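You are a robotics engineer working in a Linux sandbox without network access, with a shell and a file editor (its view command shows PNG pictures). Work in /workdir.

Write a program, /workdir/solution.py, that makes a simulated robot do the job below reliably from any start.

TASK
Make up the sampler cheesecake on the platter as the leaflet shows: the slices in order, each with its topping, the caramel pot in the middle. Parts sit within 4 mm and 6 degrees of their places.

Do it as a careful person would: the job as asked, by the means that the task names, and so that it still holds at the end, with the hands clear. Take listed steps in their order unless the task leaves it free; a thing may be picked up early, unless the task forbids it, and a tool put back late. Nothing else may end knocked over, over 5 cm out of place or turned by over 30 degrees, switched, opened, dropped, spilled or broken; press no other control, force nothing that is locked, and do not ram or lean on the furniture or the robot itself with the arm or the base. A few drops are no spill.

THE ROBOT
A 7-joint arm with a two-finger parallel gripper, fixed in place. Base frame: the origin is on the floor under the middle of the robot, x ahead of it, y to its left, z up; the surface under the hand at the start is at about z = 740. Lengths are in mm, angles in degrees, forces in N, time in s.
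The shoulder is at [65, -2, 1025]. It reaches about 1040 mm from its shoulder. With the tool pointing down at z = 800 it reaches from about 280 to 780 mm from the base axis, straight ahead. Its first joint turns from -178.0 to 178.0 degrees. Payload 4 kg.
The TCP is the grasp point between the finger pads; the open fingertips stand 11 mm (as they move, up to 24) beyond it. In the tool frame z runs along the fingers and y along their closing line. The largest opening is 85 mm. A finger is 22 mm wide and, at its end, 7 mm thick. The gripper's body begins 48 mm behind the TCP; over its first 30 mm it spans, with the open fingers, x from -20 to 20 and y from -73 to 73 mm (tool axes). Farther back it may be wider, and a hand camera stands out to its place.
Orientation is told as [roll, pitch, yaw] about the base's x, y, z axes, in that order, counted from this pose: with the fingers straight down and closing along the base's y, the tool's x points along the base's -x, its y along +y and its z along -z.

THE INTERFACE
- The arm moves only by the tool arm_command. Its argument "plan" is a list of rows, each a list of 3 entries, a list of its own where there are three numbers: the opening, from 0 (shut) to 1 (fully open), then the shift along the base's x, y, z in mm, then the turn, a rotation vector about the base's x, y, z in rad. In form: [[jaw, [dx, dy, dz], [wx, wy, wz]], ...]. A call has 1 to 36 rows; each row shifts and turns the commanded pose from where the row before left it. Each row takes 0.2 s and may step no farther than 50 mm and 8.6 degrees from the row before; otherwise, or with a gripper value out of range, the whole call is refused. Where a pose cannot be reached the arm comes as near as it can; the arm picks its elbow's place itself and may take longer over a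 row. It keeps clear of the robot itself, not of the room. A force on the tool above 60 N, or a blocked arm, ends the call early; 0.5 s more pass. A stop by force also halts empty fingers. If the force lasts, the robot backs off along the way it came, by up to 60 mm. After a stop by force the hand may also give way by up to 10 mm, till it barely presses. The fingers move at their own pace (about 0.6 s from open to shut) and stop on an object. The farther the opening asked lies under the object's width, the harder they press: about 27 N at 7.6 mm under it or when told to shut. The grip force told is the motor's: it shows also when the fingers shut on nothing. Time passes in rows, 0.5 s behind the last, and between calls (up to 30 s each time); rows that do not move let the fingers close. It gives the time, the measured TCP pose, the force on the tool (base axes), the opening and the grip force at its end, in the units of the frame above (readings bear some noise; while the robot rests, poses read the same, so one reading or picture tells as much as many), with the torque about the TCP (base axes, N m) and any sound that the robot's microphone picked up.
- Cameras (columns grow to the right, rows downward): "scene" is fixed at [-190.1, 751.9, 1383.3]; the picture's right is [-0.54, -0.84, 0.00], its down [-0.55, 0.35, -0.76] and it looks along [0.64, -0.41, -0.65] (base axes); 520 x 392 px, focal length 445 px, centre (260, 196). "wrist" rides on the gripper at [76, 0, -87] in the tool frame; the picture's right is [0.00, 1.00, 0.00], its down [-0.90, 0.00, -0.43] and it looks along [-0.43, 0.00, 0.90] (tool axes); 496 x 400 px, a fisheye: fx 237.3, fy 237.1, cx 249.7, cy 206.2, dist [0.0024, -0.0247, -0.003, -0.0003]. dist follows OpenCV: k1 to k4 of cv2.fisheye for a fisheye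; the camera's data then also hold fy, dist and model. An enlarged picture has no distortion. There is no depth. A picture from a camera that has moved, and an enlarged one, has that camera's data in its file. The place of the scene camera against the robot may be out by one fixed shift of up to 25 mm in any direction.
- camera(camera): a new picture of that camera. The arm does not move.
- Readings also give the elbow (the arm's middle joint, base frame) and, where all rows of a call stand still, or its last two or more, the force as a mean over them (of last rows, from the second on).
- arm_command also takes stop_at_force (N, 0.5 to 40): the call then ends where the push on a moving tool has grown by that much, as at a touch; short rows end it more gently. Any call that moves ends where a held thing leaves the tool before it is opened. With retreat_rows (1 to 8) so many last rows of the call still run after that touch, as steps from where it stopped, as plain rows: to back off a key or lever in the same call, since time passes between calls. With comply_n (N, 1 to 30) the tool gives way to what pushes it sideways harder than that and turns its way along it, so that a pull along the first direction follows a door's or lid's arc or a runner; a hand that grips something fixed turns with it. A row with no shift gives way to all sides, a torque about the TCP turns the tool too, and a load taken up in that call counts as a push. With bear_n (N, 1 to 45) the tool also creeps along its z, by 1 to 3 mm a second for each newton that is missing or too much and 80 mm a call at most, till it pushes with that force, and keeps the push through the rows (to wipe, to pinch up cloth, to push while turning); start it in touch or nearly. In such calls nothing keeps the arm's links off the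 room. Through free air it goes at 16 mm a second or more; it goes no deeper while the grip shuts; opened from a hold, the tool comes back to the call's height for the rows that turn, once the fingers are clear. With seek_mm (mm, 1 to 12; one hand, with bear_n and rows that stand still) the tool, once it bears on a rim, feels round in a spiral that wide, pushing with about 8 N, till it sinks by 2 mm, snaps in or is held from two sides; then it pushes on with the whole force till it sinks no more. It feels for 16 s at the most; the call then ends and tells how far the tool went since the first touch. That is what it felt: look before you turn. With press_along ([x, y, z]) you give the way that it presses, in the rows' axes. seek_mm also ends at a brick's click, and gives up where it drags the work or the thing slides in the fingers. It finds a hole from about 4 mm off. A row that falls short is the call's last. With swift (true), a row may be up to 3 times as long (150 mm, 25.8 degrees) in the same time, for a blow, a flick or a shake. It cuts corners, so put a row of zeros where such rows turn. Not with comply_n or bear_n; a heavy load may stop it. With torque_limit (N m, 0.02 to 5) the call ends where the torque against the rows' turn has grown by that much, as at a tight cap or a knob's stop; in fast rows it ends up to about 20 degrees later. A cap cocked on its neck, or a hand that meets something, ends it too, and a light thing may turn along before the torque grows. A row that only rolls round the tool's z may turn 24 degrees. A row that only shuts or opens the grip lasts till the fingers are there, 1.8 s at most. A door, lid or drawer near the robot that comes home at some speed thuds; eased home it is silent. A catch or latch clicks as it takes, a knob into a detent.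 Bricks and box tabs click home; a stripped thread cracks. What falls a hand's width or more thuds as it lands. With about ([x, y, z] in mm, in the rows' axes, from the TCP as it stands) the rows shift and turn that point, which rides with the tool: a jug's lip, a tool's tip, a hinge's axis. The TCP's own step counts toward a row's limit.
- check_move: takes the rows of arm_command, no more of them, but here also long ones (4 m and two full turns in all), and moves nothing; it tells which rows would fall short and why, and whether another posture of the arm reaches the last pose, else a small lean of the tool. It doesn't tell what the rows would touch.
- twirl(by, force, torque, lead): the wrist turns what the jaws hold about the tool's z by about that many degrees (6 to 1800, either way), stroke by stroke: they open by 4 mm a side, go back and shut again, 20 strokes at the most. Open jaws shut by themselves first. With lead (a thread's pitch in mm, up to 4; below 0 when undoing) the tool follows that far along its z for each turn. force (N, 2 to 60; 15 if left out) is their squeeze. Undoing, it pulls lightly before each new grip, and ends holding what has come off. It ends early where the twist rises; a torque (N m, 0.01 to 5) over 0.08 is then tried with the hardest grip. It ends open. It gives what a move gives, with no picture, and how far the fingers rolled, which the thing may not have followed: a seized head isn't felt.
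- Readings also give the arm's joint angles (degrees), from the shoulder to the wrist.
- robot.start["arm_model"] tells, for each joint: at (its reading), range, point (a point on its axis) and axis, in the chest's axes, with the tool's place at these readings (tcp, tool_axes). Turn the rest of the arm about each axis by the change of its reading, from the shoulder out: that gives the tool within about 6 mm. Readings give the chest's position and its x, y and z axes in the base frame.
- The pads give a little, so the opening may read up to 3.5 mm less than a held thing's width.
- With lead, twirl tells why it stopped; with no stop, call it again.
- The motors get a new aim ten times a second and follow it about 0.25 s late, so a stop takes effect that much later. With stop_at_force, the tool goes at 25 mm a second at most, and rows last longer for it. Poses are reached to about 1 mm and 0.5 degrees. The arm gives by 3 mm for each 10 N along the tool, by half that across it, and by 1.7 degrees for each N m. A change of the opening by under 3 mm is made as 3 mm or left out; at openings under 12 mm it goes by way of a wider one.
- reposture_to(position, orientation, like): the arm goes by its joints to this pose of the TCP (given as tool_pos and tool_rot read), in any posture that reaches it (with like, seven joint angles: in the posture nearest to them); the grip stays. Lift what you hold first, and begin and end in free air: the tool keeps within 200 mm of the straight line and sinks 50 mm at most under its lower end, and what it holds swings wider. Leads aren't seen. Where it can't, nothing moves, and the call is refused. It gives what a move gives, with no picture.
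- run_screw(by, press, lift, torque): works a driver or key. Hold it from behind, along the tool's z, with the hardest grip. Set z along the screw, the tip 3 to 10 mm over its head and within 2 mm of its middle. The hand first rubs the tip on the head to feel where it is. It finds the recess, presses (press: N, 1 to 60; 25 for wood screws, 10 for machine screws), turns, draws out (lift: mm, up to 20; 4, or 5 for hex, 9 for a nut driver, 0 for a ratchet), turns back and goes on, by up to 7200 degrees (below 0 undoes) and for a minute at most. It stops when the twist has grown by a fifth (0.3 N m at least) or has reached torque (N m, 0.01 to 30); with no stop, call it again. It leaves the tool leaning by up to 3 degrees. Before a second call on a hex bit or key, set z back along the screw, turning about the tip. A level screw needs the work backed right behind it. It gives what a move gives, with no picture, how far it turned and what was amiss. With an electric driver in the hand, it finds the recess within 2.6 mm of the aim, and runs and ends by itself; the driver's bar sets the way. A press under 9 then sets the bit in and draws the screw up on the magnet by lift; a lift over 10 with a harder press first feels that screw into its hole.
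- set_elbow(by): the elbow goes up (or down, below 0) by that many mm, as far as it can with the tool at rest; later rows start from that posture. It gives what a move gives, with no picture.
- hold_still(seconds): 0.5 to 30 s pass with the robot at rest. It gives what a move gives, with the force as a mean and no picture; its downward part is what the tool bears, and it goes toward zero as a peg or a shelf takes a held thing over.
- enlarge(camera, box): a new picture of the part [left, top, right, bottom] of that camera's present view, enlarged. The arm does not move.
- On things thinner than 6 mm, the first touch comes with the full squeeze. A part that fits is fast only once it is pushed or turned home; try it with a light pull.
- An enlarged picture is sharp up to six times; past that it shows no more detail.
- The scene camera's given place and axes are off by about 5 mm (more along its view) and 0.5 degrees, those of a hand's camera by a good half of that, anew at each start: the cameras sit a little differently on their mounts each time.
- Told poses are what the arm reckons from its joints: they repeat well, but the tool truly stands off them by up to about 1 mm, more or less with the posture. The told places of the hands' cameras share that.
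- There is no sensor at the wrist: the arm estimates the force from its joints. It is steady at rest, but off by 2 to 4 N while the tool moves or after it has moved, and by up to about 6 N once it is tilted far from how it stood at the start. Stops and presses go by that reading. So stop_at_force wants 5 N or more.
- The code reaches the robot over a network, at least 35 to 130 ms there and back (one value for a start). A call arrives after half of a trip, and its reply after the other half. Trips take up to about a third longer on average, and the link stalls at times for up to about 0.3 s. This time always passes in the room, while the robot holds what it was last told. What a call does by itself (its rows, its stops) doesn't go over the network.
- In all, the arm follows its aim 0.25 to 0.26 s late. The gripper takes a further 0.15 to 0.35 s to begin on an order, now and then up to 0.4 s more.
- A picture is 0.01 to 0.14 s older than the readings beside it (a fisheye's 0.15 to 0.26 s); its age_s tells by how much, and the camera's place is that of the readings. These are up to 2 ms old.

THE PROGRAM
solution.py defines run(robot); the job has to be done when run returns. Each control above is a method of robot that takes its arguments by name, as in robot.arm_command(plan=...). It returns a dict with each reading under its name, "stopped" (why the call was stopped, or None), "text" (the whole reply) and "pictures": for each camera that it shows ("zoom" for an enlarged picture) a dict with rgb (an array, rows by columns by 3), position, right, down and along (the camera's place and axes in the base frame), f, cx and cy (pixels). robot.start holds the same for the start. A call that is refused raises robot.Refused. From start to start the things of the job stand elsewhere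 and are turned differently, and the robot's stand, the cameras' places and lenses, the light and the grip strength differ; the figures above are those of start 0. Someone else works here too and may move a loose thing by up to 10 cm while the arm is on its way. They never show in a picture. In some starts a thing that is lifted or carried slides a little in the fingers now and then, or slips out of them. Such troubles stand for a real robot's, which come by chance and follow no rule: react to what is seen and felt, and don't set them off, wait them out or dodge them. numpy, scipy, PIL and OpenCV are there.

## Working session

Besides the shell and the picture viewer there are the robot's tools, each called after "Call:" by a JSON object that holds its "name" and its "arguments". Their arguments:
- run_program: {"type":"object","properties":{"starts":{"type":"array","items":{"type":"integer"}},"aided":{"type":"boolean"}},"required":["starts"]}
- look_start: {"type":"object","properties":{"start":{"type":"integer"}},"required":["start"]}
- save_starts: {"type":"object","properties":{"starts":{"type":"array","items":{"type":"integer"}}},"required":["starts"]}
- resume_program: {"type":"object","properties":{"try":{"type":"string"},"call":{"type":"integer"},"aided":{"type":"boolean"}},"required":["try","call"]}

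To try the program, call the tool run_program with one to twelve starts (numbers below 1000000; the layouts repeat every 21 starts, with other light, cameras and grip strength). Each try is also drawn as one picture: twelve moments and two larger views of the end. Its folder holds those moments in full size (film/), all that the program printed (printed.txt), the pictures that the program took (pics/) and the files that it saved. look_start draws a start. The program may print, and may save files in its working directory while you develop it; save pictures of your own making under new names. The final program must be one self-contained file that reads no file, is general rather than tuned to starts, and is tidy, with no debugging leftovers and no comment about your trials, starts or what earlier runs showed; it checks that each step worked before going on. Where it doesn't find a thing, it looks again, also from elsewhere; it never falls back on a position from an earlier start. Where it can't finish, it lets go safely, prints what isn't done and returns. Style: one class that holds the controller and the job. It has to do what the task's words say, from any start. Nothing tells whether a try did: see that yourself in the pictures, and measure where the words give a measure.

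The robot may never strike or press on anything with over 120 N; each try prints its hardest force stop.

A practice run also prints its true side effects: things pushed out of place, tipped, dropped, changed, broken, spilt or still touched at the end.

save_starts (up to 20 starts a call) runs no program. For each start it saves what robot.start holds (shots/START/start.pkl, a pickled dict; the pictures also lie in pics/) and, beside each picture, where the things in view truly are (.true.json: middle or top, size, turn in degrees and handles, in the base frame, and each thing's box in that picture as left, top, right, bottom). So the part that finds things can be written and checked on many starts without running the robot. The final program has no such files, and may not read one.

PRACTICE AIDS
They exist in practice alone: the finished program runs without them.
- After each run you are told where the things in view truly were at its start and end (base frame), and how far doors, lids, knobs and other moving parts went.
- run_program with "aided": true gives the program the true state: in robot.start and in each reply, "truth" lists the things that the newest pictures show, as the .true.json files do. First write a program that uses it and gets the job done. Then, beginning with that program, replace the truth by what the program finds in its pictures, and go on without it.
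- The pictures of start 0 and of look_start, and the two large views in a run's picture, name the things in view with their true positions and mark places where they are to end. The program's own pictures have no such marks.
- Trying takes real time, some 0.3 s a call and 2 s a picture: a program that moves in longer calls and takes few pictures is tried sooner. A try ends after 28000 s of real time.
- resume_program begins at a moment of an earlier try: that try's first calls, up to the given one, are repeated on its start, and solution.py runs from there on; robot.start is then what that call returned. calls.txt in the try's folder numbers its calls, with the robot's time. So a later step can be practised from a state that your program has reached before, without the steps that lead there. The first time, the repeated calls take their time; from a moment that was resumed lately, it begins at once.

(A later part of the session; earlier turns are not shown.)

```bash
cd /workdir && cat src/d_plan.py && sed -n 1,300p src/e_job.py
```

```text
# ---------------------------------------------------------------- holds and paths

GAP = 4.0                               # between an open pad and the thing
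HOVER = 60.0                            # how far above a grip the hand looks before it goes down
CARRY_Z = 820.0                         # the lowest that hand and load go on their way
MOST_LEAN = 62.0
MOST_ROUNDS = 16                        # how often the table is looked over anew before the job is given up
TOUCH, LEAST_SQUEEZE, MOST_SQUEEZE = 0.5, 1.3, 6.0  # grip forces in N; more would dent soft food
SQUEEZE = 1.2                           # how far under the width of soft food the fingers are told to shut
BOX_MARGINS = np.array([0, 0.5, 2, 4] * 2 + [4, 8, 8])
GRIPS = {                               # the point between the pads, and how far behind the fingertips it may lie
    "slice": (np.array([3.0, 0, 23]), (10, 5)),
    "pot": (np.array([0.0, 0, 45]), (6.5, 5)),
    "topping": (np.array([0.0, 0, 11]), (4.5, 3)),
}


def drops(thing):
    """From how far above a surface a thing may be let go."""
    return (0.5, 1.5, 2.5) if is_topping(thing) else (0.3,)


def grip_width(held):
    """The width between the pads of a thing whose pose is given in the tool frame."""
    return np.ptp(mesh(held.kind) @ held.rot[1])


def centred(held):
    across = placed(held, mesh(held.kind))[:, 1]
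    return posed(held, held.pos - [0, (across.min() + across.max()) / 2, 0], held.rot)


def seen_from(thing, pos, rot):
    return posed(thing, (thing.pos - pos) @ rot, rot.T @ thing.rot)


def carried(held, pos, rot):
    return posed(held, pos + rot @ held.pos, rot @ held.rot)


def tool_pose(held, thing):
    """The pose of the tool when what it holds stands as the thing does."""
    rot = thing.rot @ held.rot.T
    return thing.pos - rot @ held.pos, rot


def way_out(rot):
    """The direction along the pads that is nearest to straight up."""
    return unit(UP - rot[2, 1] * rot[:, 1])


def holds(thing):
    """The ways to hold a thing, each as a penalty and the thing's pose in the tool frame."""
    anchor, depths = GRIPS["topping" if is_topping(thing) else thing.kind]
    angles = (90, -90, 22.5, -22.5, 157.5, -157.5) if thing.kind == "slice" else range(0, 360, 15)
    for spin, slant in product(angles, range(-180, 180, 6)):
        rot = turn(heading(90), slant) @ TOOL_DOWN @ turn(UP, spin)
        up = rot @ thing.rot[2]
        if -up[2] < np.cos(np.radians(MOST_LEAN)) or (abs(up[1]) > 0.3 and thing.kind != "slice"):
            continue
        tip = fingertip(grip_width(posed(thing, anchor, rot)))
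        for depth, aside in product(depths, (0, -5, 5)):
            held = centred(posed(thing, [aside, 0, tip - depth] - rot @ anchor, rot))
            yield 0.08 * abs(slant) + 0.4 * abs(aside) + 2 * (depth < depths[0]) + 12 * (spin % 15 > 0), held


def resting_sides(held, thing):
    """Groups of directions of a thing's frame that may point down when it is set aside, the most useful first."""
    if held.kind == "slice":
        flanks = [heading(112.5), heading(-112.5)]
    else:
        flanks = [unit(sign * np.cross(held.rot[1], UP) + 0.15 * UP) for sign in (-1, 1)]
    return [-UP], flanks if tilt(thing) > 125 else [], [-thing.rot[2]]


def resting(held, down, spot):
    """The thing on a spot of the table, with this direction of its own frame pointing down."""
    thing = posed(held, spot, swing(down, -UP))
    return posed(thing, 2 * spot - [*middle(thing)[:2], lowest(thing)], thing.rot)


def polar(pos, rot):
    """A tool pose as distance, bearing, height, lean and twist; in these terms straight paths suit the arm."""
    facing = bearing(pos - SHOULDER)
    own = turn(UP, -facing) @ rot
    lean = swing(-UP, own[:, 2])
    twist = bearing((lean.T @ own @ TOOL_DOWN)[:, 0]) % 360
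    return np.r_[level_distance(pos, SHOULDER), facing, pos[2], Rotation.from_matrix(lean).as_rotvec(), twist]


def from_polar(values):
    distance, facing, height, *lean, twist = values
    rot = turn(UP, facing) @ Rotation.from_rotvec(lean).as_matrix() @ turn(UP, twist) @ TOOL_DOWN
    return SHOULDER * [1, 1, 0] + distance * heading(facing) + height * UP, rot


def sweep(start, end):
    """Tool poses in short steps from one pose to another."""
    a, b = polar(*start), polar(*end)
    turning = abs(b[1] - a[1]) + abs(b[6] - a[6]) + np.degrees(np.linalg.norm(b[3:6] - a[3:6]))
    count = int(max(np.linalg.norm(end[0] - start[0]) / 30, turning / 7.5)) + 2
    return [from_polar(values) for values in np.linspace(a, b, count)]


def camera_pose(eye, lean, twist=180.0):
    """The tool pose that puts the camera at eye; with a lean of 25 and no other twist it looks straight down."""
    rot = turn(UP, bearing(eye - SHOULDER) + twist) @ turn(heading(90), lean) @ TOOL_DOWN
    return eye - rot @ CAMERA_PLACE, rot


def camera_ray(pos, rot, target):
    """From the hand's camera to the target: to the right, down and ahead in the picture."""
    return CAMERA_AXES @ ((target - pos) @ rot - CAMERA_PLACE)

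# ---------------------------------------------------------------- the controller and the job

class SamplerCake:
    """Keeps track of the things on the table, and moves them to their slots on the platter one by one.

    A step that fails raises RuntimeError; the hand then backs off, looks the table over again and carries on.
    """

    def __init__(self, robot):
        self.robot = robot
        self.read(robot.start)
        self.opening = FULL_OPENING
        self.white, self.mount = np.zeros(3), np.zeros(6)
        self.centre = self.platter = self.table = None
        self.loose = []
        self.held = None                # in the tool frame
        self.warned = None              # the last place where the fingers' way down was checked
        self.taken = None               # the held thing as it stood
        self.illusion = None            # its true pose, in the frame of the pose that it appears to have in the hand
        parts = [("slice", flavour) for flavour in FLAVOURS] + [("pot", "caramel")]
        parts += [(kind, flavour) for flavour, kind in TOPPINGS.items()]
        self.slots = [SimpleNamespace(kind=kind, flavour=flavour, sector=sector, thing=None) for kind, flavour in parts
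                      for sector in ([0] if kind == "pot" else range(FLAVOURS.index(flavour), 8, 4))]

    # ------------------------------------------------------------ moving

    def read(self, reply):
        self.pos = np.array(reply["tool_pos"], float)
        self.rot = Rotation.from_euler("xyz", reply["tool_rot"], degrees=True).as_matrix() @ TOOL_DOWN
        self.width, self.squeeze, self.elbow_swing = reply["width"], reply["grip_force"], reply["joint angles"][2]

    def follow(self, poses, step=40.0, **options):
        """Go through these tool poses along straight lines, and come to rest."""
        jaw, rows, (pos, rot) = self.opening / FULL_OPENING, [], (self.pos, self.rot)
        for next_pos, next_rot in poses:
            shift, spin = next_pos - pos, Rotation.from_matrix(next_rot @ rot.T).as_rotvec()
            count = int(max(np.linalg.norm(shift) / step, np.degrees(np.linalg.norm(spin)) / 8.2)) + 1
            rows += [[jaw, (shift / count).tolist(), (spin / count).tolist()]] * count
            pos, rot = next_pos, next_rot
        rows += [[jaw, [0, 0, 0], [0, 0, 0]]] * 2
        for first in range(0, len(rows), 36):
            reply = self.robot.arm_command(plan=rows[first:first + 36], **options)
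            self.read(reply)
            if reply["stopped"] and poses:
                raise RuntimeError(f"the arm stopped: {reply['stopped']}")
        if np.linalg.norm(self.pos - pos) > 8:
            raise RuntimeError("the arm fell short")

    def settle(self, pos, rot, tolerance):
        """Take out what a move has left of its error."""
        for _ in range(4):
            error = Rotation.from_matrix(rot @ self.rot.T).as_rotvec()
            if max(np.linalg.norm(pos - self.pos), np.degrees(np.linalg.norm(error))) < tolerance:
                break
            self.follow([(self.pos + 0.7 * (pos - self.pos), Rotation.from_rotvec(0.7 * error).as_matrix() @ self.rot)])

    def set_opening(self, opening):
        self.opening = opening
        self.follow([])

    def travel(self, pos, rot):
        """Go to a pose over everything that is on the table, as low as that is safe."""
        cloud, here = self.obstacles(), (self.pos, self.rot)
        own = box_corners(hand_boxes(self.width)).reshape(-1, 3)
        if self.held:
            own = np.vstack([own, placed(self.held, mesh(self.held.kind))])
        inward = from_polar([500, bearing(self.pos + pos - 2 * SHOULDER), max(self.pos[2], pos[2]), 0, 0, 0, 180])
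        for route in (sweep(here, (pos, rot)), sweep(here, inward) + sweep(inward, (pos, rot))):
            for floor in CARRY_Z + np.array([0, 15, 50, 230]):
                path = [(p + max(0, floor - p[2] - (own @ r[2]).min()) * UP, r) for p, r in route]
                if all(within_reach(*pose, 6) and self.clearance(*pose, self.opening, cloud, self.held) > 4
                       for pose in path[1:-1]):
                    self.follow(path + [(pos, rot)])
                    if abs(self.elbow_swing) > 25:
                        self.read(self.robot.set_elbow(by=300))
                        self.follow([])
                    return
        raise RuntimeError("there is no clear way for the hand")

    def unwind(self):
        """Rise, and take the posture that all paths start from: elbow up, wrist in the middle of its range."""
        self.follow([(self.pos * [1, 1, 0] + 1100 * UP, self.rot)])
        facing = float(bearing(self.centre - SHOULDER))
        pos, rot = camera_pose(SHOULDER + 400 * heading(facing) + 150 * UP, 25)
        orientation = Rotation.from_matrix(rot @ TOOL_DOWN).as_euler("xyz", degrees=True)
        self.read(self.robot.reposture_to(position=pos.tolist(), orientation=orientation.tolist(),
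                                          like=[facing, 0, 0, 90, 0, 60, 0]))

    # ------------------------------------------------------------ what is where

    def seated(self):
        return [slot.thing for slot in self.slots if slot.thing]

    def open_slots(self):
        return [slot for slot in self.slots if not slot.thing]

    def others(self, *but):
        return [other for other in self.loose + self.seated() if not any(other is thing for thing in but)]

    def forget(self, thing):
        self.loose = [other for other in self.loose if other is not thing]
        for slot in self.slots:
            if slot.thing is thing:
                slot.thing = None

    def obstacles(self, *but):
        """Points on everything that the hand has to keep clear of."""
        if not self.table:
            return np.zeros((0, 3))
        return np.vstack([self.table.clutter] + [placed(t, mesh(t.kind)) for t in self.others(*but) + [self.platter]])

    def support(self, points):
        """The height of table, board or platter under these points."""
        if not self.table:
            return np.full(points.shape[:-1], TABLE_Z)
        out = level_distance(points, self.platter.pos)
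        return np.select([out < RIM_RADIUS, out < PLATTER_RADIUS], [TABLE_Z + FLOOR_HEIGHT, TABLE_Z + RIM_HEIGHT],
                         self.table.height[cells(self.table, points)])

    def headroom(self, pos, rot, opening):
        """How far the hand stays from the surface under it and from the wall."""
        corners = box_corners(hand_boxes(opening)) @ rot.T + pos
        gaps = corners[..., 2] - self.support(corners)
        if self.table:
            gaps = np.minimum(gaps, self.table.wall - corners @ self.table.right)
        return (gaps.min(axis=1) - BOX_MARGINS).min()

    def clearance(self, pos, rot, opening, cloud, load=None):
        """How far the hand, and its load if one is given, stay from everything."""
        boxes, margins = hand_boxes(opening), BOX_MARGINS
        if load:
            points = placed(load, mesh(load.kind))
            boxes, margins = np.vstack([boxes, [[points.min(axis=0), points.max(axis=0)]]]), np.r_[margins, 0]
        near = (cloud - pos) @ rot
        near = near[np.all((near > boxes[:, 0].min(axis=0) - 20) & (near < boxes[:, 1].max(axis=0) + 20), axis=1)]
        outside = np.maximum(np.maximum(boxes[:, :1] - near, near - boxes[:, 1:]), 0)
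        gaps = np.sqrt(np.einsum("ijk,ijk->ij", outside, outside).min(axis=1, initial=400))
        return min((gaps - margins).min(), self.headroom(pos, rot, opening))

    def slice_under(self, slot):
        return next(other.thing for other in self.slots if other.kind == "slice" and other.sector == slot.sector)

    def seat(self, slot):
        """The pose that the leaflet gives a slot's part."""
        pos, rot = self.platter.pos + FLOOR_HEIGHT * UP, np.eye(3)
        if slot.kind == "slice":
            rot = self.platter.rot @ turn(UP, 45 * slot.sector)
            pos = pos + SLICE_MIDDLE * rot[:, 0]
        elif slot.kind != "pot":
            pos = placed(self.slice_under(slot), RING_SEAT)
        return make_thing(slot.kind, slot.flavour, pos, rot)

    def missing(self, thing):
        """Whether a part like this one is still to be found."""
        at_hand = self.loose + ([self.held] if self.held else [])
        return sum(alike(slot, thing) for slot in self.open_slots()) > sum(alike(other, thing) for other in at_hand)

    # ------------------------------------------------------------ looking

    def picture(self, box, show_load=False):
        """A part of the hand camera's view, without the fingers and what they hold."""
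        picture = self.robot.enlarge(camera="wrist", box=[int(side) for side in box])["pictures"]["zoom"]
        view = mounted(make_view(picture, self.pos + self.rot @ CAMERA_PLACE, self.white), self.mount)
        for corners in box_corners(hand_boxes(self.width)[:9]):
            blank_out(view, corners @ self.rot.T + self.pos)
        if self.held and not show_load:
            blank_out(view, placed(carried(self.held, self.pos, self.rot), mesh(self.held.kind)), 2)
        return view

    def look_at(self, thing, margin=12.0, show_load=False):
        lens, ray = self.robot.start["pictures"]["wrist"], camera_ray(self.pos, self.rot, middle(thing))
        spot = lens["f"] * np.arccos(unit(ray)[2]) * unit(ray[:2]) + [lens["cx"], lens["cy"]]
        half = max(40, lens["f"] * np.arctan((radius(thing) + margin) / np.linalg.norm(ray)))
        return self.picture(np.clip(np.r_[spot - half, spot + half], 0, 2 * lens["rgb"].shape[1::-1]), show_load)

    def look_round(self, thing, margin=12.0):
        """Close views of a thing from three sides, as far apart as the arm and the room allow."""
        target, cloud, stations = middle(thing), self.obstacles(), []
        for side in bearing(target - SHOULDER) + np.arange(0, 360, 30):
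            eye = target + 140 * heading(side) + 215 * UP
            for pose in (camera_pose(eye, lean) for lean in (0, -12, 12, 25, 38)):
                _, down, ahead = unit(camera_ray(*pose, target))
                if -0.6 < down < -0.05 and ahead > 0.72 and within_reach(*pose) \
                        and self.clearance(*pose, self.opening, cloud, self.held) > 8:
                    stations.append((eye, pose))
                    break
        if len(stations) < 3:
            raise RuntimeError(f"the hand can't get round the {name(thing)}")
        three = max(combinations(stations, 3), key=lambda s: np.cross(s[1][0] - s[0][0], s[2][0] - s[0][0])[2].round())
        views = []
        for _, pose in three:
            self.travel(*pose)
            views.append(self.look_at(thing, margin))
        return views

    def sight_platter(self):
        """Find the platter from high up: from over where it last was, or else from elsewhere."""
        last = (self.platter.pos if self.platter else self.centre) - SHOULDER
        for distance, aside in ((np.hypot(*last[:2]) - 70, 0), (300, -30), (300, 30)):
            self.travel(*camera_pose(SHOULDER + distance * heading(bearing(last) + aside) + 125 * UP, 25))
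            view = self.picture(OVERVIEW)
            platter = find_platter(view, view.eye)
            if agreement(platter, [view]) > 0.35:
                return platter, view
        raise RuntimeError("the platter isn't to be seen")

    def calibrate_camera(self):
        """Learn the light, and how the camera sits on the hand, from views of the empty platter from all round."""
        platter, view = self.sight_platter()
        wood = np.median(sample(view, placed(platter, circle(PLATTER_RADIUS + 10, 0, 100))[None])[0], axis=0)
        self.white = self.white + wood - WOOD_TO_WHITE
        views, target, facing = [view], middle(platter), bearing(platter.pos - SHOULDER)
        for twist, lean, distance in ((180, 20, 330), (90, 0, 240), (30, 0, 240), (180, 0, 240), (270, 0, 240),
                                      (330, 0, 240)):
            rot = turn(UP, facing + twist) @ turn(heading(90), lean) @ TOOL_DOWN
            pos = target - rot @ (CAMERA_PLACE + distance * CAMERA_AXES[2])
            if within_reach(pos, rot):
                self.travel(pos, rot)
                views.append(self.look_at(platter))
        platter, mount = calibrate(views, platter)
        views = [mounted(view, mount) for view in views]
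        if len(views) < 5 or min(agreement(platter, [view]) for view in views) < 0.4:
            raise RuntimeError("the views of the platter don't agree")
        self.platter = posed(platter, platter.pos, turn(UP, rib_bearing(platter, views[1:]) + 22.5))
        self.mount = mount
        return views

    def locate_platter(self):
        """Measure the platter's pose anew, with what is on it, and give the views that this took."""
        old, (platter, _) = self.platter, self.sight_platter()
        if level_distance(platter.pos, old.pos) > 3:
            self.shift_platter(posed(old, platter.pos, old.rot))
        views = self.look_round(self.platter)
        bare = [hidden_by(view, self.seated(), self.platter) for view in views]
        self.shift_platter(fit(self.platter, bare, (3, 2, 1.5, 1), (0, 1)))
        if level_distance(self.platter.pos, old.pos) > 1:
            platter, slices = self.platter, [thing for thing in self.seated() if thing.kind == "slice"]
            spin = cake_spin(platter, slices, views) if slices else \
                wrap(rib_bearing(platter, views) + 22.5 - bearing(platter.rot[:, 0]), 45)
            self.shift_platter(posed(platter, platter.pos, turn(UP, spin) @ platter.rot))
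        return views

    def shift_platter(self, platter):
        for slot in self.slots:
            if slot.thing:
                slot.thing = carried(seen_from(slot.thing, self.platter.pos, self.platter.rot), platter.pos, platter.rot)
        self.platter = platter

    def survey(self, aside, known):
        """Map the table from above, and find and measure the parts that are still to go on the platter."""
        frame, out = turn(UP, bearing(self.centre - SHOULDER)), level_distance(self.centre, SHOULDER)
        stations = [(max(out - 210, 310), left) for left in (-310, -155, 0, 155, 310)]
        stations += [(out + 10, left) for left in (300, 100, -100, -300)]
        views = []
        for ahead, left in stations:
            self.travel(*camera_pose(SHOULDER + frame @ [ahead, left + aside, 125], 25))
            views.append(self.picture(SURVEY))
        self.table = map_table(views, self.platter)
        if not self.seated():
            spin = 45 * np.round((bearing(self.table.right) - bearing(self.platter.rot[:, 0])) / 45)
            self.platter.rot = turn(UP, spin) @ self.platter.rot
        for small, height, size in ((False, 35, 24), (True, 16, 8)):
            for view, thing in product(views, [self.platter] if small else self.others()):
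                blank_out(view, placed(thing, mesh(thing.kind)), 3)
            kinds = {(slot.kind, slot.flavour) for slot in self.slots if is_topping(slot) == small and self.missing(slot)}
            for guess in candidates(views, self.table, sorted(kinds), height, size):
                new = all(level_distance(guess.pos, middle(other)) > 1.5 * size for other in self.loose)
                if new and self.missing(guess) and self.adopt(guess, showing(guess, views) or views, known):
                    for view in views:
                        blank_out(view, placed(self.loose[-1], mesh(guess.kind)), 3)

    def search_cake(self, views):
        """Look on top of the cake for the toppings that aren't on the table."""
        for slot in self.open_slots():
            if is_topping(slot) and self.missing(slot):
                for view, thing in product(views, filter(is_topping, self.others())):
                    blank_out(view, placed(thing, mesh(thing.kind)))
                guess = find_stray(slot, self.platter.pos, views)
                thing = guess and self.inspect(guess)
                if thing:
                    self.loose.append(thing)

    def adopt(self, guess, far_views, known):
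        """Add a thing to the loose ones if it is known to be there, or if a close look bears the guess out."""
        guess = (find_large_pose if guess.kind == "slice" else find_level_pose)(guess, far_views)
        if agreement(guess, far_views) < 0.3:
            return False
        same = [other for other in known if alike(guess, other) and level_distance(middle(guess), middle(other)) < 4]
        thing = same[0] if same else self.inspect(guess)
        if thing:
            self.loose.append(thing)
        return bool(thing)

    def inspect(self, guess):
        """A thing's pose from close views, or None if it isn't there."""
        views = [hidden_by(view, self.others(guess), guess) for view in self.look_round(guess)]
        if is_topping(guess):
            thing = find_topping_pose(guess, views, self.support)
        else:
```

```bash
cd /workdir && sed -n 301,605p src/e_job.py; cat src/z_dev.py; cat mk.sh dev.py ev.py t27.py
```

```text
            thing = best_fit([guess, find_large_pose(guess, views)], views, (3, 2, 1.5, 1, 1))
        if likeness(thing, views) < 0.5 or colour_share(thing, views) < 0.25:
            return None
        on_platter = level_distance(thing.pos, self.platter.pos) < PLATTER_RADIUS
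        levels = FLOOR_HEIGHT + np.array([0, RING_SEAT[2], CARAMEL_HEIGHT]) if on_platter else (0, BOARD_HEIGHT)
        return fit(at_rest(thing, TABLE_Z + np.array(levels)), views, (1.5, 1), (0, 1))

    def confirm(self, thing, view):
        """A thing's pose, refined by one view; it has to be about where it is thought to be."""
        views = [hidden_by(view, self.others(thing), thing)]
        found = fit(thing, views, (3, 2, 1.5, 1, 0.7), (0, 1, 5) if thing.kind == "slice" else (0, 1))
        if agreement(found, views) < 0.42 or level_distance(found.pos, thing.pos) > 4:
            raise RuntimeError(f"the {name(thing)} isn't where it was")
        return found

    def check_landing(self, held, thing, view):
        """See that nothing has come to stand where the fingers are to go."""
        view = changed(view, clear=view.clear.copy())
        for other in self.others() + [thing, self.platter]:
            blank_out(view, placed(other, mesh(other.kind)), 3)
        pos, rot = tool_pose(held, thing)
        half, tip = grip_width(held) / 2 + GAP, fingertip(grip_width(held))
        for side in (-1, 1):
            zone = np.array(list(product(range(-12, 13, 3), side * (half + np.arange(0, 13, 3)), (tip, tip - 6))))
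            zone = (zone @ rot.T + pos)[None]
            if max(sample(view, zone, view.colours[flavour] & view.clear).mean() for flavour in FLAVOURS) > 0.15:
                raise RuntimeError(f"something stands beside the {name(thing)}")

    def in_tool_frame(self, view):
        return changed(view, eye=(view.eye - self.pos) @ self.rot, axes=view.axes @ self.rot)

    def has_slid(self):
        """See that the thing is still between the fingers, and note how it sits there now."""
        if self.squeeze < TOUCH:
            raise RuntimeError(f"the {name(self.held)} is out of the fingers")
        view = self.in_tool_frame(self.look_at(carried(self.held, self.pos, self.rot), show_load=True))
        apparent = find_held_pose(self.held, view)
        held = centred(carried(self.illusion, apparent.pos, apparent.rot))
        if not differ(held, self.held, 2 if is_topping(held) else 1.2, 2):
            return False
        self.held = held
        return True

    # ------------------------------------------------------------ planning

    def cost(self, held, thing, cloud):
        """How awkward it is for the hand to take or leave a thing at this pose; infinite if it can't be done."""
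        (pos, rot), width = tool_pose(held, thing), grip_width(held)
        way, lean = way_out(rot), angle_between(rot[:, 2], -UP)
        if lean > MOST_LEAN or self.headroom(pos, rot, width) < 1 \
                or not (within_reach(pos, rot) and within_reach(pos + (HOVER + 15) * way, rot)):
            return np.inf
        room = np.inf
        for back, opening in ((0, width), (0, width + 2 * GAP), (20, width + 2 * GAP), (HOVER, width + 2 * GAP)):
            room = min(room, self.clearance(pos + back * way, rot, opening, cloud))
            if room < 1:
                return np.inf
        return 8 / room + lean / 20 + (abs(polar(pos, rot)[6] - 180) / 90) ** 2

    def seats(self, held, slot):
        """The poses in which a thing may be let go on its seat, with penalties."""
        seat = self.seat(slot)
        for spin, drop in product([0] if slot.kind == "slice" else range(0, 360, 30), drops(held)):
            yield drop, posed(seat, seat.pos + drop * UP, turn(UP, spin) @ seat.rot)

    def rests(self, held, downs, spots):
        """The poses in which a thing may be let go on a free spot, with penalties.

        A topping rights itself a little. What stays on its side is best left across the arm, as the hand leans
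        farthest that way.
        """
        for down, slack, drop in product(downs, (0, 8, 16) if is_topping(held) else (0,), drops(held)):
            down = turn(np.cross(down, held.rot[2]), min(slack, angle_between(down, held.rot[2]))) @ down
            for spot in spots:
                thing = resting(held, down, spot + drop * UP)
                if self.headroom(*tool_pose(held, thing), grip_width(held)) < 1:
                    break
                for spin in range(0, 360, 30):
                    rot = turn(UP, spin) @ thing.rot
                    lengthwise = abs(rot[:, 2] @ heading(bearing(spot - SHOULDER)))
                    yield drop + 0.3 * slack + 12 * lengthwise, turned(thing, rot)

    def free_spots(self, *but):
        """The roomiest level spots of the table in easy reach."""
        table = self.table
        free = table.room > 0
        free[cells(table, self.obstacles(*but))] = False
        free &= level_distance(table.grid, self.platter.pos) > PLATTER_RADIUS
        room = CELL * ndimage.distance_transform_edt(free) * (abs(level_distance(table.grid, SHOULDER) - 560) < 110)
        return [np.r_[table.grid[cell][:2], table.height[cell]] for cell in islice(peaks(room, 45, 120), 3)]

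    def best_goal(self, held, goals, cloud):
        rated = [(penalty + self.cost(held, goal, cloud), goal) for penalty, goal in goals]
        return min(rated, key=lambda pair: pair[0], default=(np.inf, None))

    def stages(self, thing, slot, spots):
        """Where a held thing may go, best first: to its seat, or else to a free spot for a better hold."""
        yield lambda held: self.seats(held, slot) if alike(thing, slot) else []
        for k in range(3):
            yield lambda held: ((penalty, goal) for penalty, goal in self.rests(held, resting_sides(held, thing)[k], spots)
                                if differ(goal, thing, 60, 25))

    def options(self, thing, cloud):
        """The holds in which the hand can take a thing, with their costs, the best first."""
        options = [(penalty + self.cost(held, thing, cloud), held) for penalty, held in holds(thing)]
        return sorted((option for option in options if option[0] < np.inf), key=lambda option: option[0])

    def choose_hold(self, thing, slot):
        """The hold that brings a thing nearest to its seat, or None if it can't be taken."""
        cloud = self.obstacles(thing)
        options = self.options(thing, cloud)
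        for goals in self.stages(thing, slot, self.free_spots(thing)):
            plans = ((cost + self.best_goal(held, goals(held), cloud)[0], held) for cost, held in options)
            plans = list(islice((plan for plan in plans if plan[0] < np.inf), 10))
            if plans:
                return min(plans, key=lambda plan: plan[0])[1]
        return None

    def in_the_way(self, thing):
        """The neighbours of a thing without which it could be taken."""
        for other in sorted(self.others(thing), key=lambda other: level_distance(middle(other), middle(thing)))[:4]:
            if self.options(thing, self.obstacles(thing, other)):
                yield other

    def choose_part(self, slot):
        """A part for this slot, or else one that keeps the hand from such a part; and the hold for it."""
        parts = [thing for thing in self.loose if alike(thing, slot)]
        for thing in chain(parts, *map(self.in_the_way, parts)):
            held = self.choose_hold(thing, slot)
            if held:
                return thing, held
        raise RuntimeError(f"no {name(slot)} {'can be taken' if parts else 'is to be seen'}")

    def choose_goal(self, slot):
        """Where the held thing is to be let go, and whether that is its seat."""
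        for stage, goals in enumerate(self.stages(self.taken, slot, self.free_spots())):
            cost, goal = self.best_goal(self.held, goals(self.held), self.obstacles())
            if cost < np.inf:
                return goal, stage == 0
        raise RuntimeError(f"there is no way to set the {name(self.held)} down")

    # ------------------------------------------------------------ handling

    def take(self, slot):
        """Pick up a part for this slot."""
        thing, held = self.choose_part(slot)
        pos, rot = tool_pose(held, thing)
        above = HOVER * way_out(rot)
        self.opening = grip_width(held) + 2 * GAP
        self.travel(pos + above, rot)
        self.forget(thing)
        view = self.look_at(thing, 20)
        thing = self.confirm(thing, view)
        if self.warned is None or level_distance(self.warned, thing.pos) > 5:
            self.warned = thing.pos
            self.check_landing(held, thing, view)
        pos, rot = tool_pose(held, thing)
        self.follow([(pos + above, rot), (pos, rot)], stop_at_force=8)
        view = self.look_at(thing)
        thing = self.confirm(thing, view)
        true = seen_from(thing, self.pos, self.rot)
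        apparent = find_held_pose(true, self.in_tool_frame(view))
        self.settle(*tool_pose(held, thing), 0.9)
        self.grip(held)
        self.held, self.taken = centred(seen_from(thing, self.pos, self.rot)), thing
        self.illusion = seen_from(true, apparent.pos, apparent.rot)
        self.follow([(self.pos + above, self.rot)], 15)

    def grip(self, held):
        """Shut the fingers firmly on the pot. On soft food, feel for its width and shut only a little further."""
        soft = held.kind != "pot"
        opening = grip_width(held) - (SQUEEZE if soft else 3.5)
        for _ in range(8):
            self.set_opening(opening)
            under = self.width - opening
            if soft and (self.squeeze > MOST_SQUEEZE or under > 2.5):
                opening += 0.5
            elif self.squeeze > (LEAST_SQUEEZE if under > 0.9 * SQUEEZE else 2 * LEAST_SQUEEZE):
                return
            else:
                opening = self.width - SQUEEZE
            self.set_opening(max(opening, grip_width(held)) + GAP)
        raise RuntimeError(f"the fingers get no hold on the {name(held)}")

    def put(self, slot):
        """Set the held part on its seat if the hold allows that, or else aside to take it anew."""
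        for _ in range(4):
            goal, on_seat = self.choose_goal(slot)
            pos, rot = tool_pose(self.held, goal)
            self.travel(pos + HOVER * way_out(rot), rot)
            if not self.has_slid():
                break
        if on_seat:
            goal.pos += self.seat_shift(slot)
        pos, rot = tool_pose(self.held, goal)
        way = way_out(rot)
        self.follow([(pos + HOVER * way, rot), (pos + 6 * way, rot)], stop_at_force=8)
        self.settle(pos + 6 * way, rot, 0.55)
        self.follow([(pos, rot)], stop_at_force=8)
        self.set_opening(grip_width(self.held) + 2 * GAP)
        self.held = None
        self.follow([(self.pos + HOVER * way, self.rot)], 20)
        if on_seat:
            self.check_seated(slot, posed(goal, self.seat(slot).pos, goal.rot), [self.look_at(goal)])
        else:
            self.find_again(goal)

    def find_again(self, guess):
        thing = self.inspect(guess)
        if not thing:
            raise RuntimeError(f"the {name(guess)} isn't where it was left")
        self.loose.insert(0, thing)

    def seat_shift(self, slot):
        """Look at what a part is to stand on, and tell how far its seat is from where it was thought to be."""
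        before = self.seat(slot).pos
        if is_topping(slot):
            base = self.slice_under(slot)
            base.pos = self.confirm(base, self.look_at(base)).pos
        else:
            self.shift_platter(self.confirm(self.platter, self.look_at(self.platter)))
        return self.seat(slot).pos - before

    def check_seated(self, slot, thing, views):
        """Count a part as seated if the views, or else closer ones, show that; otherwise it is loose again."""
        slot.thing, seat = None, self.seat(slot)
        views = [hidden_by(view, self.others(), thing) for view in views]
        found = fit(thing, views, (2, 1.5, 1, 0.7), (0, 1, 5) if thing.kind == "slice" else (0, 1))
        if agreement(found, views) < 0.5 or differ(found, seat, 2, 3):
            found = self.inspect(found)
        if found and differ(found, seat, 2.8, 4):
            self.loose.insert(0, found)
        else:
            slot.thing = found

    # ------------------------------------------------------------ the job

    def back_off(self, height):
        """Rise the way that the hand came; with no part known to be in them, the fingers open first."""
        if self.squeeze < TOUCH:
            self.held = None
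        elif not self.held:
            self.set_opening(min(self.width + 2 * GAP, FULL_OPENING))
        way = way_out(self.rot)
        self.follow([(self.pos + max(0, height - self.pos[2]) * way, self.rot)], 20)

    def take_stock(self, count):
        """Look the platter and the table over; each time from other places than the time before."""
        self.back_off(870)
        known, self.loose = self.loose, []
        views = self.locate_platter() if self.platter else self.calibrate_camera()
        for slot in self.slots:
            if slot.thing and (not is_topping(slot) or self.slice_under(slot)):
                self.check_seated(slot, slot.thing, views)
        if self.open_slots():
            self.survey(SURVEY_SHIFTS[count % len(SURVEY_SHIFTS)], known)
            if any(slot.kind == "pot" and slot.thing for slot in self.slots):
                self.search_cake(views)

    def fill(self, slot):
        for _ in range(6):
            if not self.held:
                self.take(slot)
            self.put(slot)
            if slot.thing:
                return
        raise RuntimeError(f"the {name(slot)} won't sit in its place")

    def let_go(self):
        """Lower what is held on a free spot till it touches, and open the fingers."""
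        spot = self.free_spots()[0]
        below = self.pos[2] - lowest(carried(self.held, self.pos, self.rot))
        rot = turn(UP, bearing(spot - SHOULDER) - bearing(self.pos - SHOULDER)) @ self.rot
        self.travel(spot + (below + HOVER) * UP, rot)
        with suppress(RuntimeError):
            self.follow([(spot + (below + 0.5) * UP, rot)], stop_at_force=6)
        self.set_opening(grip_width(self.held) + 2 * GAP)
        self.held = None

    def make_up(self):
        troubles = RuntimeError, self.robot.Refused
        scene = self.robot.start["pictures"]["scene"]
        view = make_view(scene, scene["position"], self.white)
        self.centre = find_platter(view, view.eye + view.axes[2] * (TABLE_Z - view.eye[2]) / view.axes[2, 2]).pos
        for count in range(MOST_ROUNDS):
            try:
                if not self.platter:
                    self.unwind()
                self.take_stock(count)
                if not self.open_slots():
                    break
                while self.open_slots():
                    self.fill(self.open_slots()[0])
            except troubles as trouble:
                print(f"Looking again, as {trouble}.")
        with suppress(*troubles):
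            if self.held:
                self.let_go()
            self.back_off(950)
        undone = ", ".join(map(name, self.open_slots()))
        print(f"Not in place: {undone}." if undone else "The cheesecake is made up.")


def run(robot):
    SamplerCake(robot).make_up()

# ---- development only
import pickle, time, traceback
np.set_printoptions(precision=1, suppress=True, linewidth=200)
LOG, TRUTH, EVENTS, TRACE = [], [], [], []
class Spy:
    def __init__(s, robot): s.r = robot; s.start = robot.start; s.Refused = robot.Refused; s.last = robot.start; s.n = 0
    def __getattr__(s, k):
        def call(**a):
            r = getattr(s.r, k)(**a); s.n += 1
            if 'tool_pos' in r: s.last = r
            if k == 'enlarge':
                J = JOB[0]; p = r['pictures']['zoom']
                LOG.append(dict(n=s.n, tag='/'.join(f.name for f in traceback.extract_stack()[-7:-1] if f.name not in ('w', 'picture', 'look_at', '<listcomp>', 'run', 'make_up')), pic={a: b for a, b in p.items() if a != 'rgb'}, p=J.pos, R=J.rot, w=J.width, held=J.held, white=J.white, mount=J.mount, truth=r.get('truth'), t=s.last['time'], platter=J.platter, loose=list(J.loose), seated=J.seated()))
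                for t in r.get('truth') or []: TRUTH.append(t)
            if k == 'arm_command': TRACE.append((s.n, r['time'], r['tool_pos'], r['tool_rot'], r['joint angles'], r['contact_force'], r['width'], r['grip_force'], len(a['plan'])))
            if 'reach' in r.get('text', '') and len(a.get('plan', [])) > 2: say('TEXT', r['text'][r['text'].index('reach') - 30:][:160].replace('\n', ' | '))
            if r.get('sound'): say('SOUND', r['sound'])
            if r.get('stopped'): say('STOP', r['stopped'], r.get('contact_force'), r.get('width'), r.get('grip_force'))
            return r
        return call
JOB = []
def say(*a):
    J = JOB[0]; EVENTS.append(' '.join(map(str, (f"[{J.robot.n} p{len(LOG)} t{J.robot.last['time']:.0f}]",) + a)))
def vs_truth(th):
    if not th or not LOG or not LOG[-1]['truth']: return ''
    T = [t for t in LOG[-1]['truth'] if 'board' not in t['name'] and 'cloth' not in t['name'] and (th.kind in t['name'] if th.kind in ('slice', 'pot', 'platter') else th.kind == t['name'])]
    if not T: return 'no truth'
    t = min(T, key=lambda t: np.linalg.norm(middle(th) - t['centre']))
    return f"d={middle(th) - t['centre']} tilt {tilt(th):.0f}/{t.get('tilt')} " + (f"dyaw {wrap(bearing(th.rot[:, 0]) - t['yaw'], 45 if th.kind == 'platter' else 360):.1f}" if th.kind in ('slice', 'platter') else '')
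def hook(nm, after):
    f = getattr(SamplerCake, nm)
    def w(s, *a, **k):
        try: r = f(s, *a, **k)
        except RuntimeError as e:
            say(nm, 'RAISED', e); raise
        after(s, r, *a); return r
    setattr(SamplerCake, nm, w)
_agreement, LAST = agreement, [0]
def agreement(t, v):
    LAST[0] = _agreement(t, v); return LAST[0]
hook('calibrate_camera', lambda s, r: say('calibrated', s.platter.pos, s.mount[:3], np.degrees(s.mount[3:]), vs_truth(s.platter)))
hook('locate_platter', lambda s, r: say('platter', s.platter.pos, vs_truth(s.platter)))
hook('search_cake', lambda s, r, v: say('searched cake', len(s.loose)))
hook('survey', lambda s, r, *a: say('survey', len(s.loose), f'right {bearing(s.table.right):.1f} wall {s.table.wall - s.centre @ s.table.right:.0f}'))
hook('inspect', lambda s, r, g: say('inspect', name(g), g.pos, r and f'tilt {tilt(r):.0f} z {lowest(r):.1f}', f'{LAST[0]:.2f}', vs_truth(r)))
hook('confirm', lambda s, r, t, v: say('   confirm', name(t), (r.pos - t.pos)[:2], f'{wrap(bearing(r.rot[:, 0]) - bearing(t.rot[:, 0])):.1f} a={LAST[0]:.2f}', vs_truth(r)))
hook('choose_hold', lambda s, r, t, sl: say('hold', name(t), r and (f'slant {angle_between(r.rot[:, 2], -UP):.0f} pos {r.pos} polar {polar(*tool_pose(r, t))[[0, 6]]} lean {angle_between(tool_pose(r, t)[1][:, 2], -UP):.0f}')))
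hook('choose_goal', lambda s, r, sl: say('   goal', 'seat' if r[1] else f'ASIDE {r[0].pos} tilt {tilt(r[0]):.0f}', f'polar {polar(*tool_pose(s.held, r[0]))[[0, 6]]} lean {angle_between(tool_pose(s.held, r[0])[1][:, 2], -UP):.0f}'))
hook('grip', lambda s, r, o: say('   grip', f'{grip_width(o):.1f}', GRIPLOG[-9:]) or GRIPLOG.clear())
hook('check_landing', lambda s, r, *a: None)
hook('has_slid', lambda s, r: say('   in hand', 'SLID' * r, f'a={LAST[0]:.2f}', s.width, s.squeeze, vs_truth(carried(s.held, s.pos, s.rot))))
GRIPLOG = []
hook('set_opening', lambda s, r, o: GRIPLOG.append(f'{o:.1f}:{s.width}/{s.squeeze}') if not s.held and traceback.extract_stack()[-3].name == 'grip' and traceback.extract_stack()[-3].line.endswith('(opening)') else None)
MOST_ROUNDS = 7
hook('check_seated', lambda s, r, sl, *a: say('   NOT SEATED') if not sl.thing else say('   SEATED', name(sl), f'a={LAST[0]:.2f}', vs_truth(sl.thing), (sl.thing.pos - s.seat(sl).pos) @ s.seat(sl).rot, f'{wrap(bearing(sl.thing.rot[:, 0]) - bearing(s.seat(sl).rot[:, 0])):.1f}' * (sl.kind == 'slice')))
_print = print
def print(*a): say('PRINT', *a); _print(*a)
def run(robot):
    J = SamplerCake(Spy(robot)); JOB.append(J); t0 = time.time()
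    try: J.make_up()
    finally:
        pickle.dump(LOG, open('log.pkl', 'wb')); pickle.dump({k: v for k, v in vars(J).items() if k != 'robot'}, open('state.pkl', 'wb'))
        open('trace.txt', 'w').write('\n'.join(map(str, TRACE)))
        open('events.txt', 'w').write('\n'.join(EVENTS) + '\n')
        print(f'seated {len(J.seated())} pictures {len(LOG)} real {time.time() - t0:.0f}s cpu {time.process_time():.0f}s')
#!/bin/bash
# mk.sh dev|final
cd /workdir
if [ "$1" = final ]; then cat src/[a-y]_*.py > solution.py; else cat src/*.py > solution.py; fi
python3 -c "import solution" && wc -l solution.py
import sys,pickle,glob,time
sys.path.insert(0,'/workdir')
import numpy as np
np.set_printoptions(precision=2,suppress=True,linewidth=170)
for f in sorted(glob.glob('/workdir/src/[a-y]_*.py')): exec(compile(open(f).read(),f,'exec'))
from montage import mont
from data import load,RUNS
def rgb_of(v,g=.7):
    im=np.exp(v.log); return np.ascontiguousarray((255*np.clip(im/np.percentile(im,99.5),0,1)**g).astype('u1')[:,:,::-1])
def draw(v,things,col=(0,255,0),mask=True,g=.7):
    im=rgb_of(v,g)
    if mask:
        cs,_=cv2.findContours(1-v.clear,cv2.RETR_LIST,cv2.CHAIN_APPROX_NONE); cv2.drawContours(im,cs,-1,(255,128,0),1)
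    for t in things:
        for u in project(v,edges(t,v.eye)[0]):
            if abs(u).max()<2000: cv2.circle(im,(int(u[0]*16),int(u[1]*16)),14,col,-1,cv2.LINE_AA,4)
    return im
def oldview(l,mount=np.zeros(6),white=np.zeros(3)):
    v=mounted(make_view(l['pic'],l['p']+l['R']@CAMERA_PLACE,white),mount)
    for c in box_corners(hand_boxes(l['w'])[:9]): blank_out(v,c@l['R'].T+l['p'])
    return v
import os
def rload(run):
    run=sorted(glob.glob(f'runs/{run}*'))[0]
    L=pickle.load(open(f'{run}/log.pkl','rb')); f=sorted(glob.glob(f'{run}/pics/*zoom*.png'),key=lambda x:int(os.path.basename(x).split('_')[0]))
    assert len(f)==len(L),(len(f),len(L))
    for l,x in zip(L,f): l['file']=x
    return L
def rview(l,mount=None,show_load=False):
    pic=dict(l['pic'],rgb=cv2.imread(l['file'])[:,:,::-1].copy())
    v=mounted(make_view(pic,l['p']+l['R']@CAMERA_PLACE,l['white']),l['mount'] if mount is None else mount)
    for c in box_corners(hand_boxes(l['w'])[:9]): blank_out(v,c@l['R'].T+l['p'])
    if l['held'] and not show_load: blank_out(v,placed(carried(l['held'],l['p'],l['R']),mesh(l['held'].kind)),2)
    return v
TINTS=(*FLAVOURS,'caramel','cream')
def rload(run):
    d='runs/'+run
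    L=pickle.load(open(f'{d}/log.pkl','rb')); f=sorted(glob.glob(f'{d}/pics/*zoom*.png'),key=lambda x:int(os.path.basename(x).split('_')[0]))
    assert len(f)==len(L),(len(f),len(L))
    for l,x in zip(L,f): l['file']=x
    return L
COLS=np.array([[0,0,0],[0,0,255],[0,255,255],[0,80,160],[255,0,160],[0,160,255],[255,255,255]]+[[128,128,128]]*20,'u1')
def tint(v): return COLS[sum(v.colours[t].astype(int)*(k+1) for k,t in enumerate(TINTS))]
def grid_save(ims,n,size=None,path='v/a.png'):
    if size: ims=[cv2.resize(i,(size,size)) for i in ims]
    ims=ims+[ims[0]*0]*(-len(ims)%n)
    cv2.imwrite(path,np.vstack([np.hstack(ims[k:k+n]) for k in range(0,len(ims),n)]))
"""ev.py run [pattern]: short digest of a run's events"""
import sys,glob,re
for d in sorted(sum((glob.glob(f'runs/{a}' if '_' in a else f'runs/{a}*') for a in sys.argv[1].split(',')),[])):
    try: E=open(d+'/events.txt').read().splitlines()
    except OSError: print(d,'no events'); continue
    print('==',d,open(d+'/printed.txt').read().splitlines()[-1][:100])
    pat=sys.argv[2] if len(sys.argv)>2 else 'PRINT|SLID|ASIDE|NOT SEATED|STOP|SOUND|TEXT|searched'
    for e in E:
        if re.search(pat,e): print(e[:int(sys.argv[3]) if len(sys.argv)>3 else 170])
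from dev import *
class R: start=dict(tool_pos=[0,0,0],tool_rot=[0,0,0],width=0,grip_force=0,**{'joint angles':[0]*7})
def job(run):
    J=SamplerCake(R); vars(J).update(pickle.load(open(f'runs/{run}/state.pkl','rb'))); return J
if __name__=='__main__':
    J=job('022_start16'); slot=J.open_slots()[0]; t=[x for x in J.loose if alike(x,slot)][0]
    print(name(t),t.pos,t.rot[:,2],bearing(t.pos-SHOULDER))
    for k in range(4):
        t0=time.time(); t,held=J.choose_part(slot); J.forget(t); J.held,J.taken=held,t
        g,on=J.choose_goal(slot); print(on,g.pos,g.rot[:,2],tilt(g),angle_between(tool_pose(held,t)[1][:,2],-UP),angle_between(tool_pose(held,g)[1][:,2],-UP),time.time()-t0)
        if on: break
        J.held=None; J.loose.insert(0,at_rest(g,[740,750]))
```

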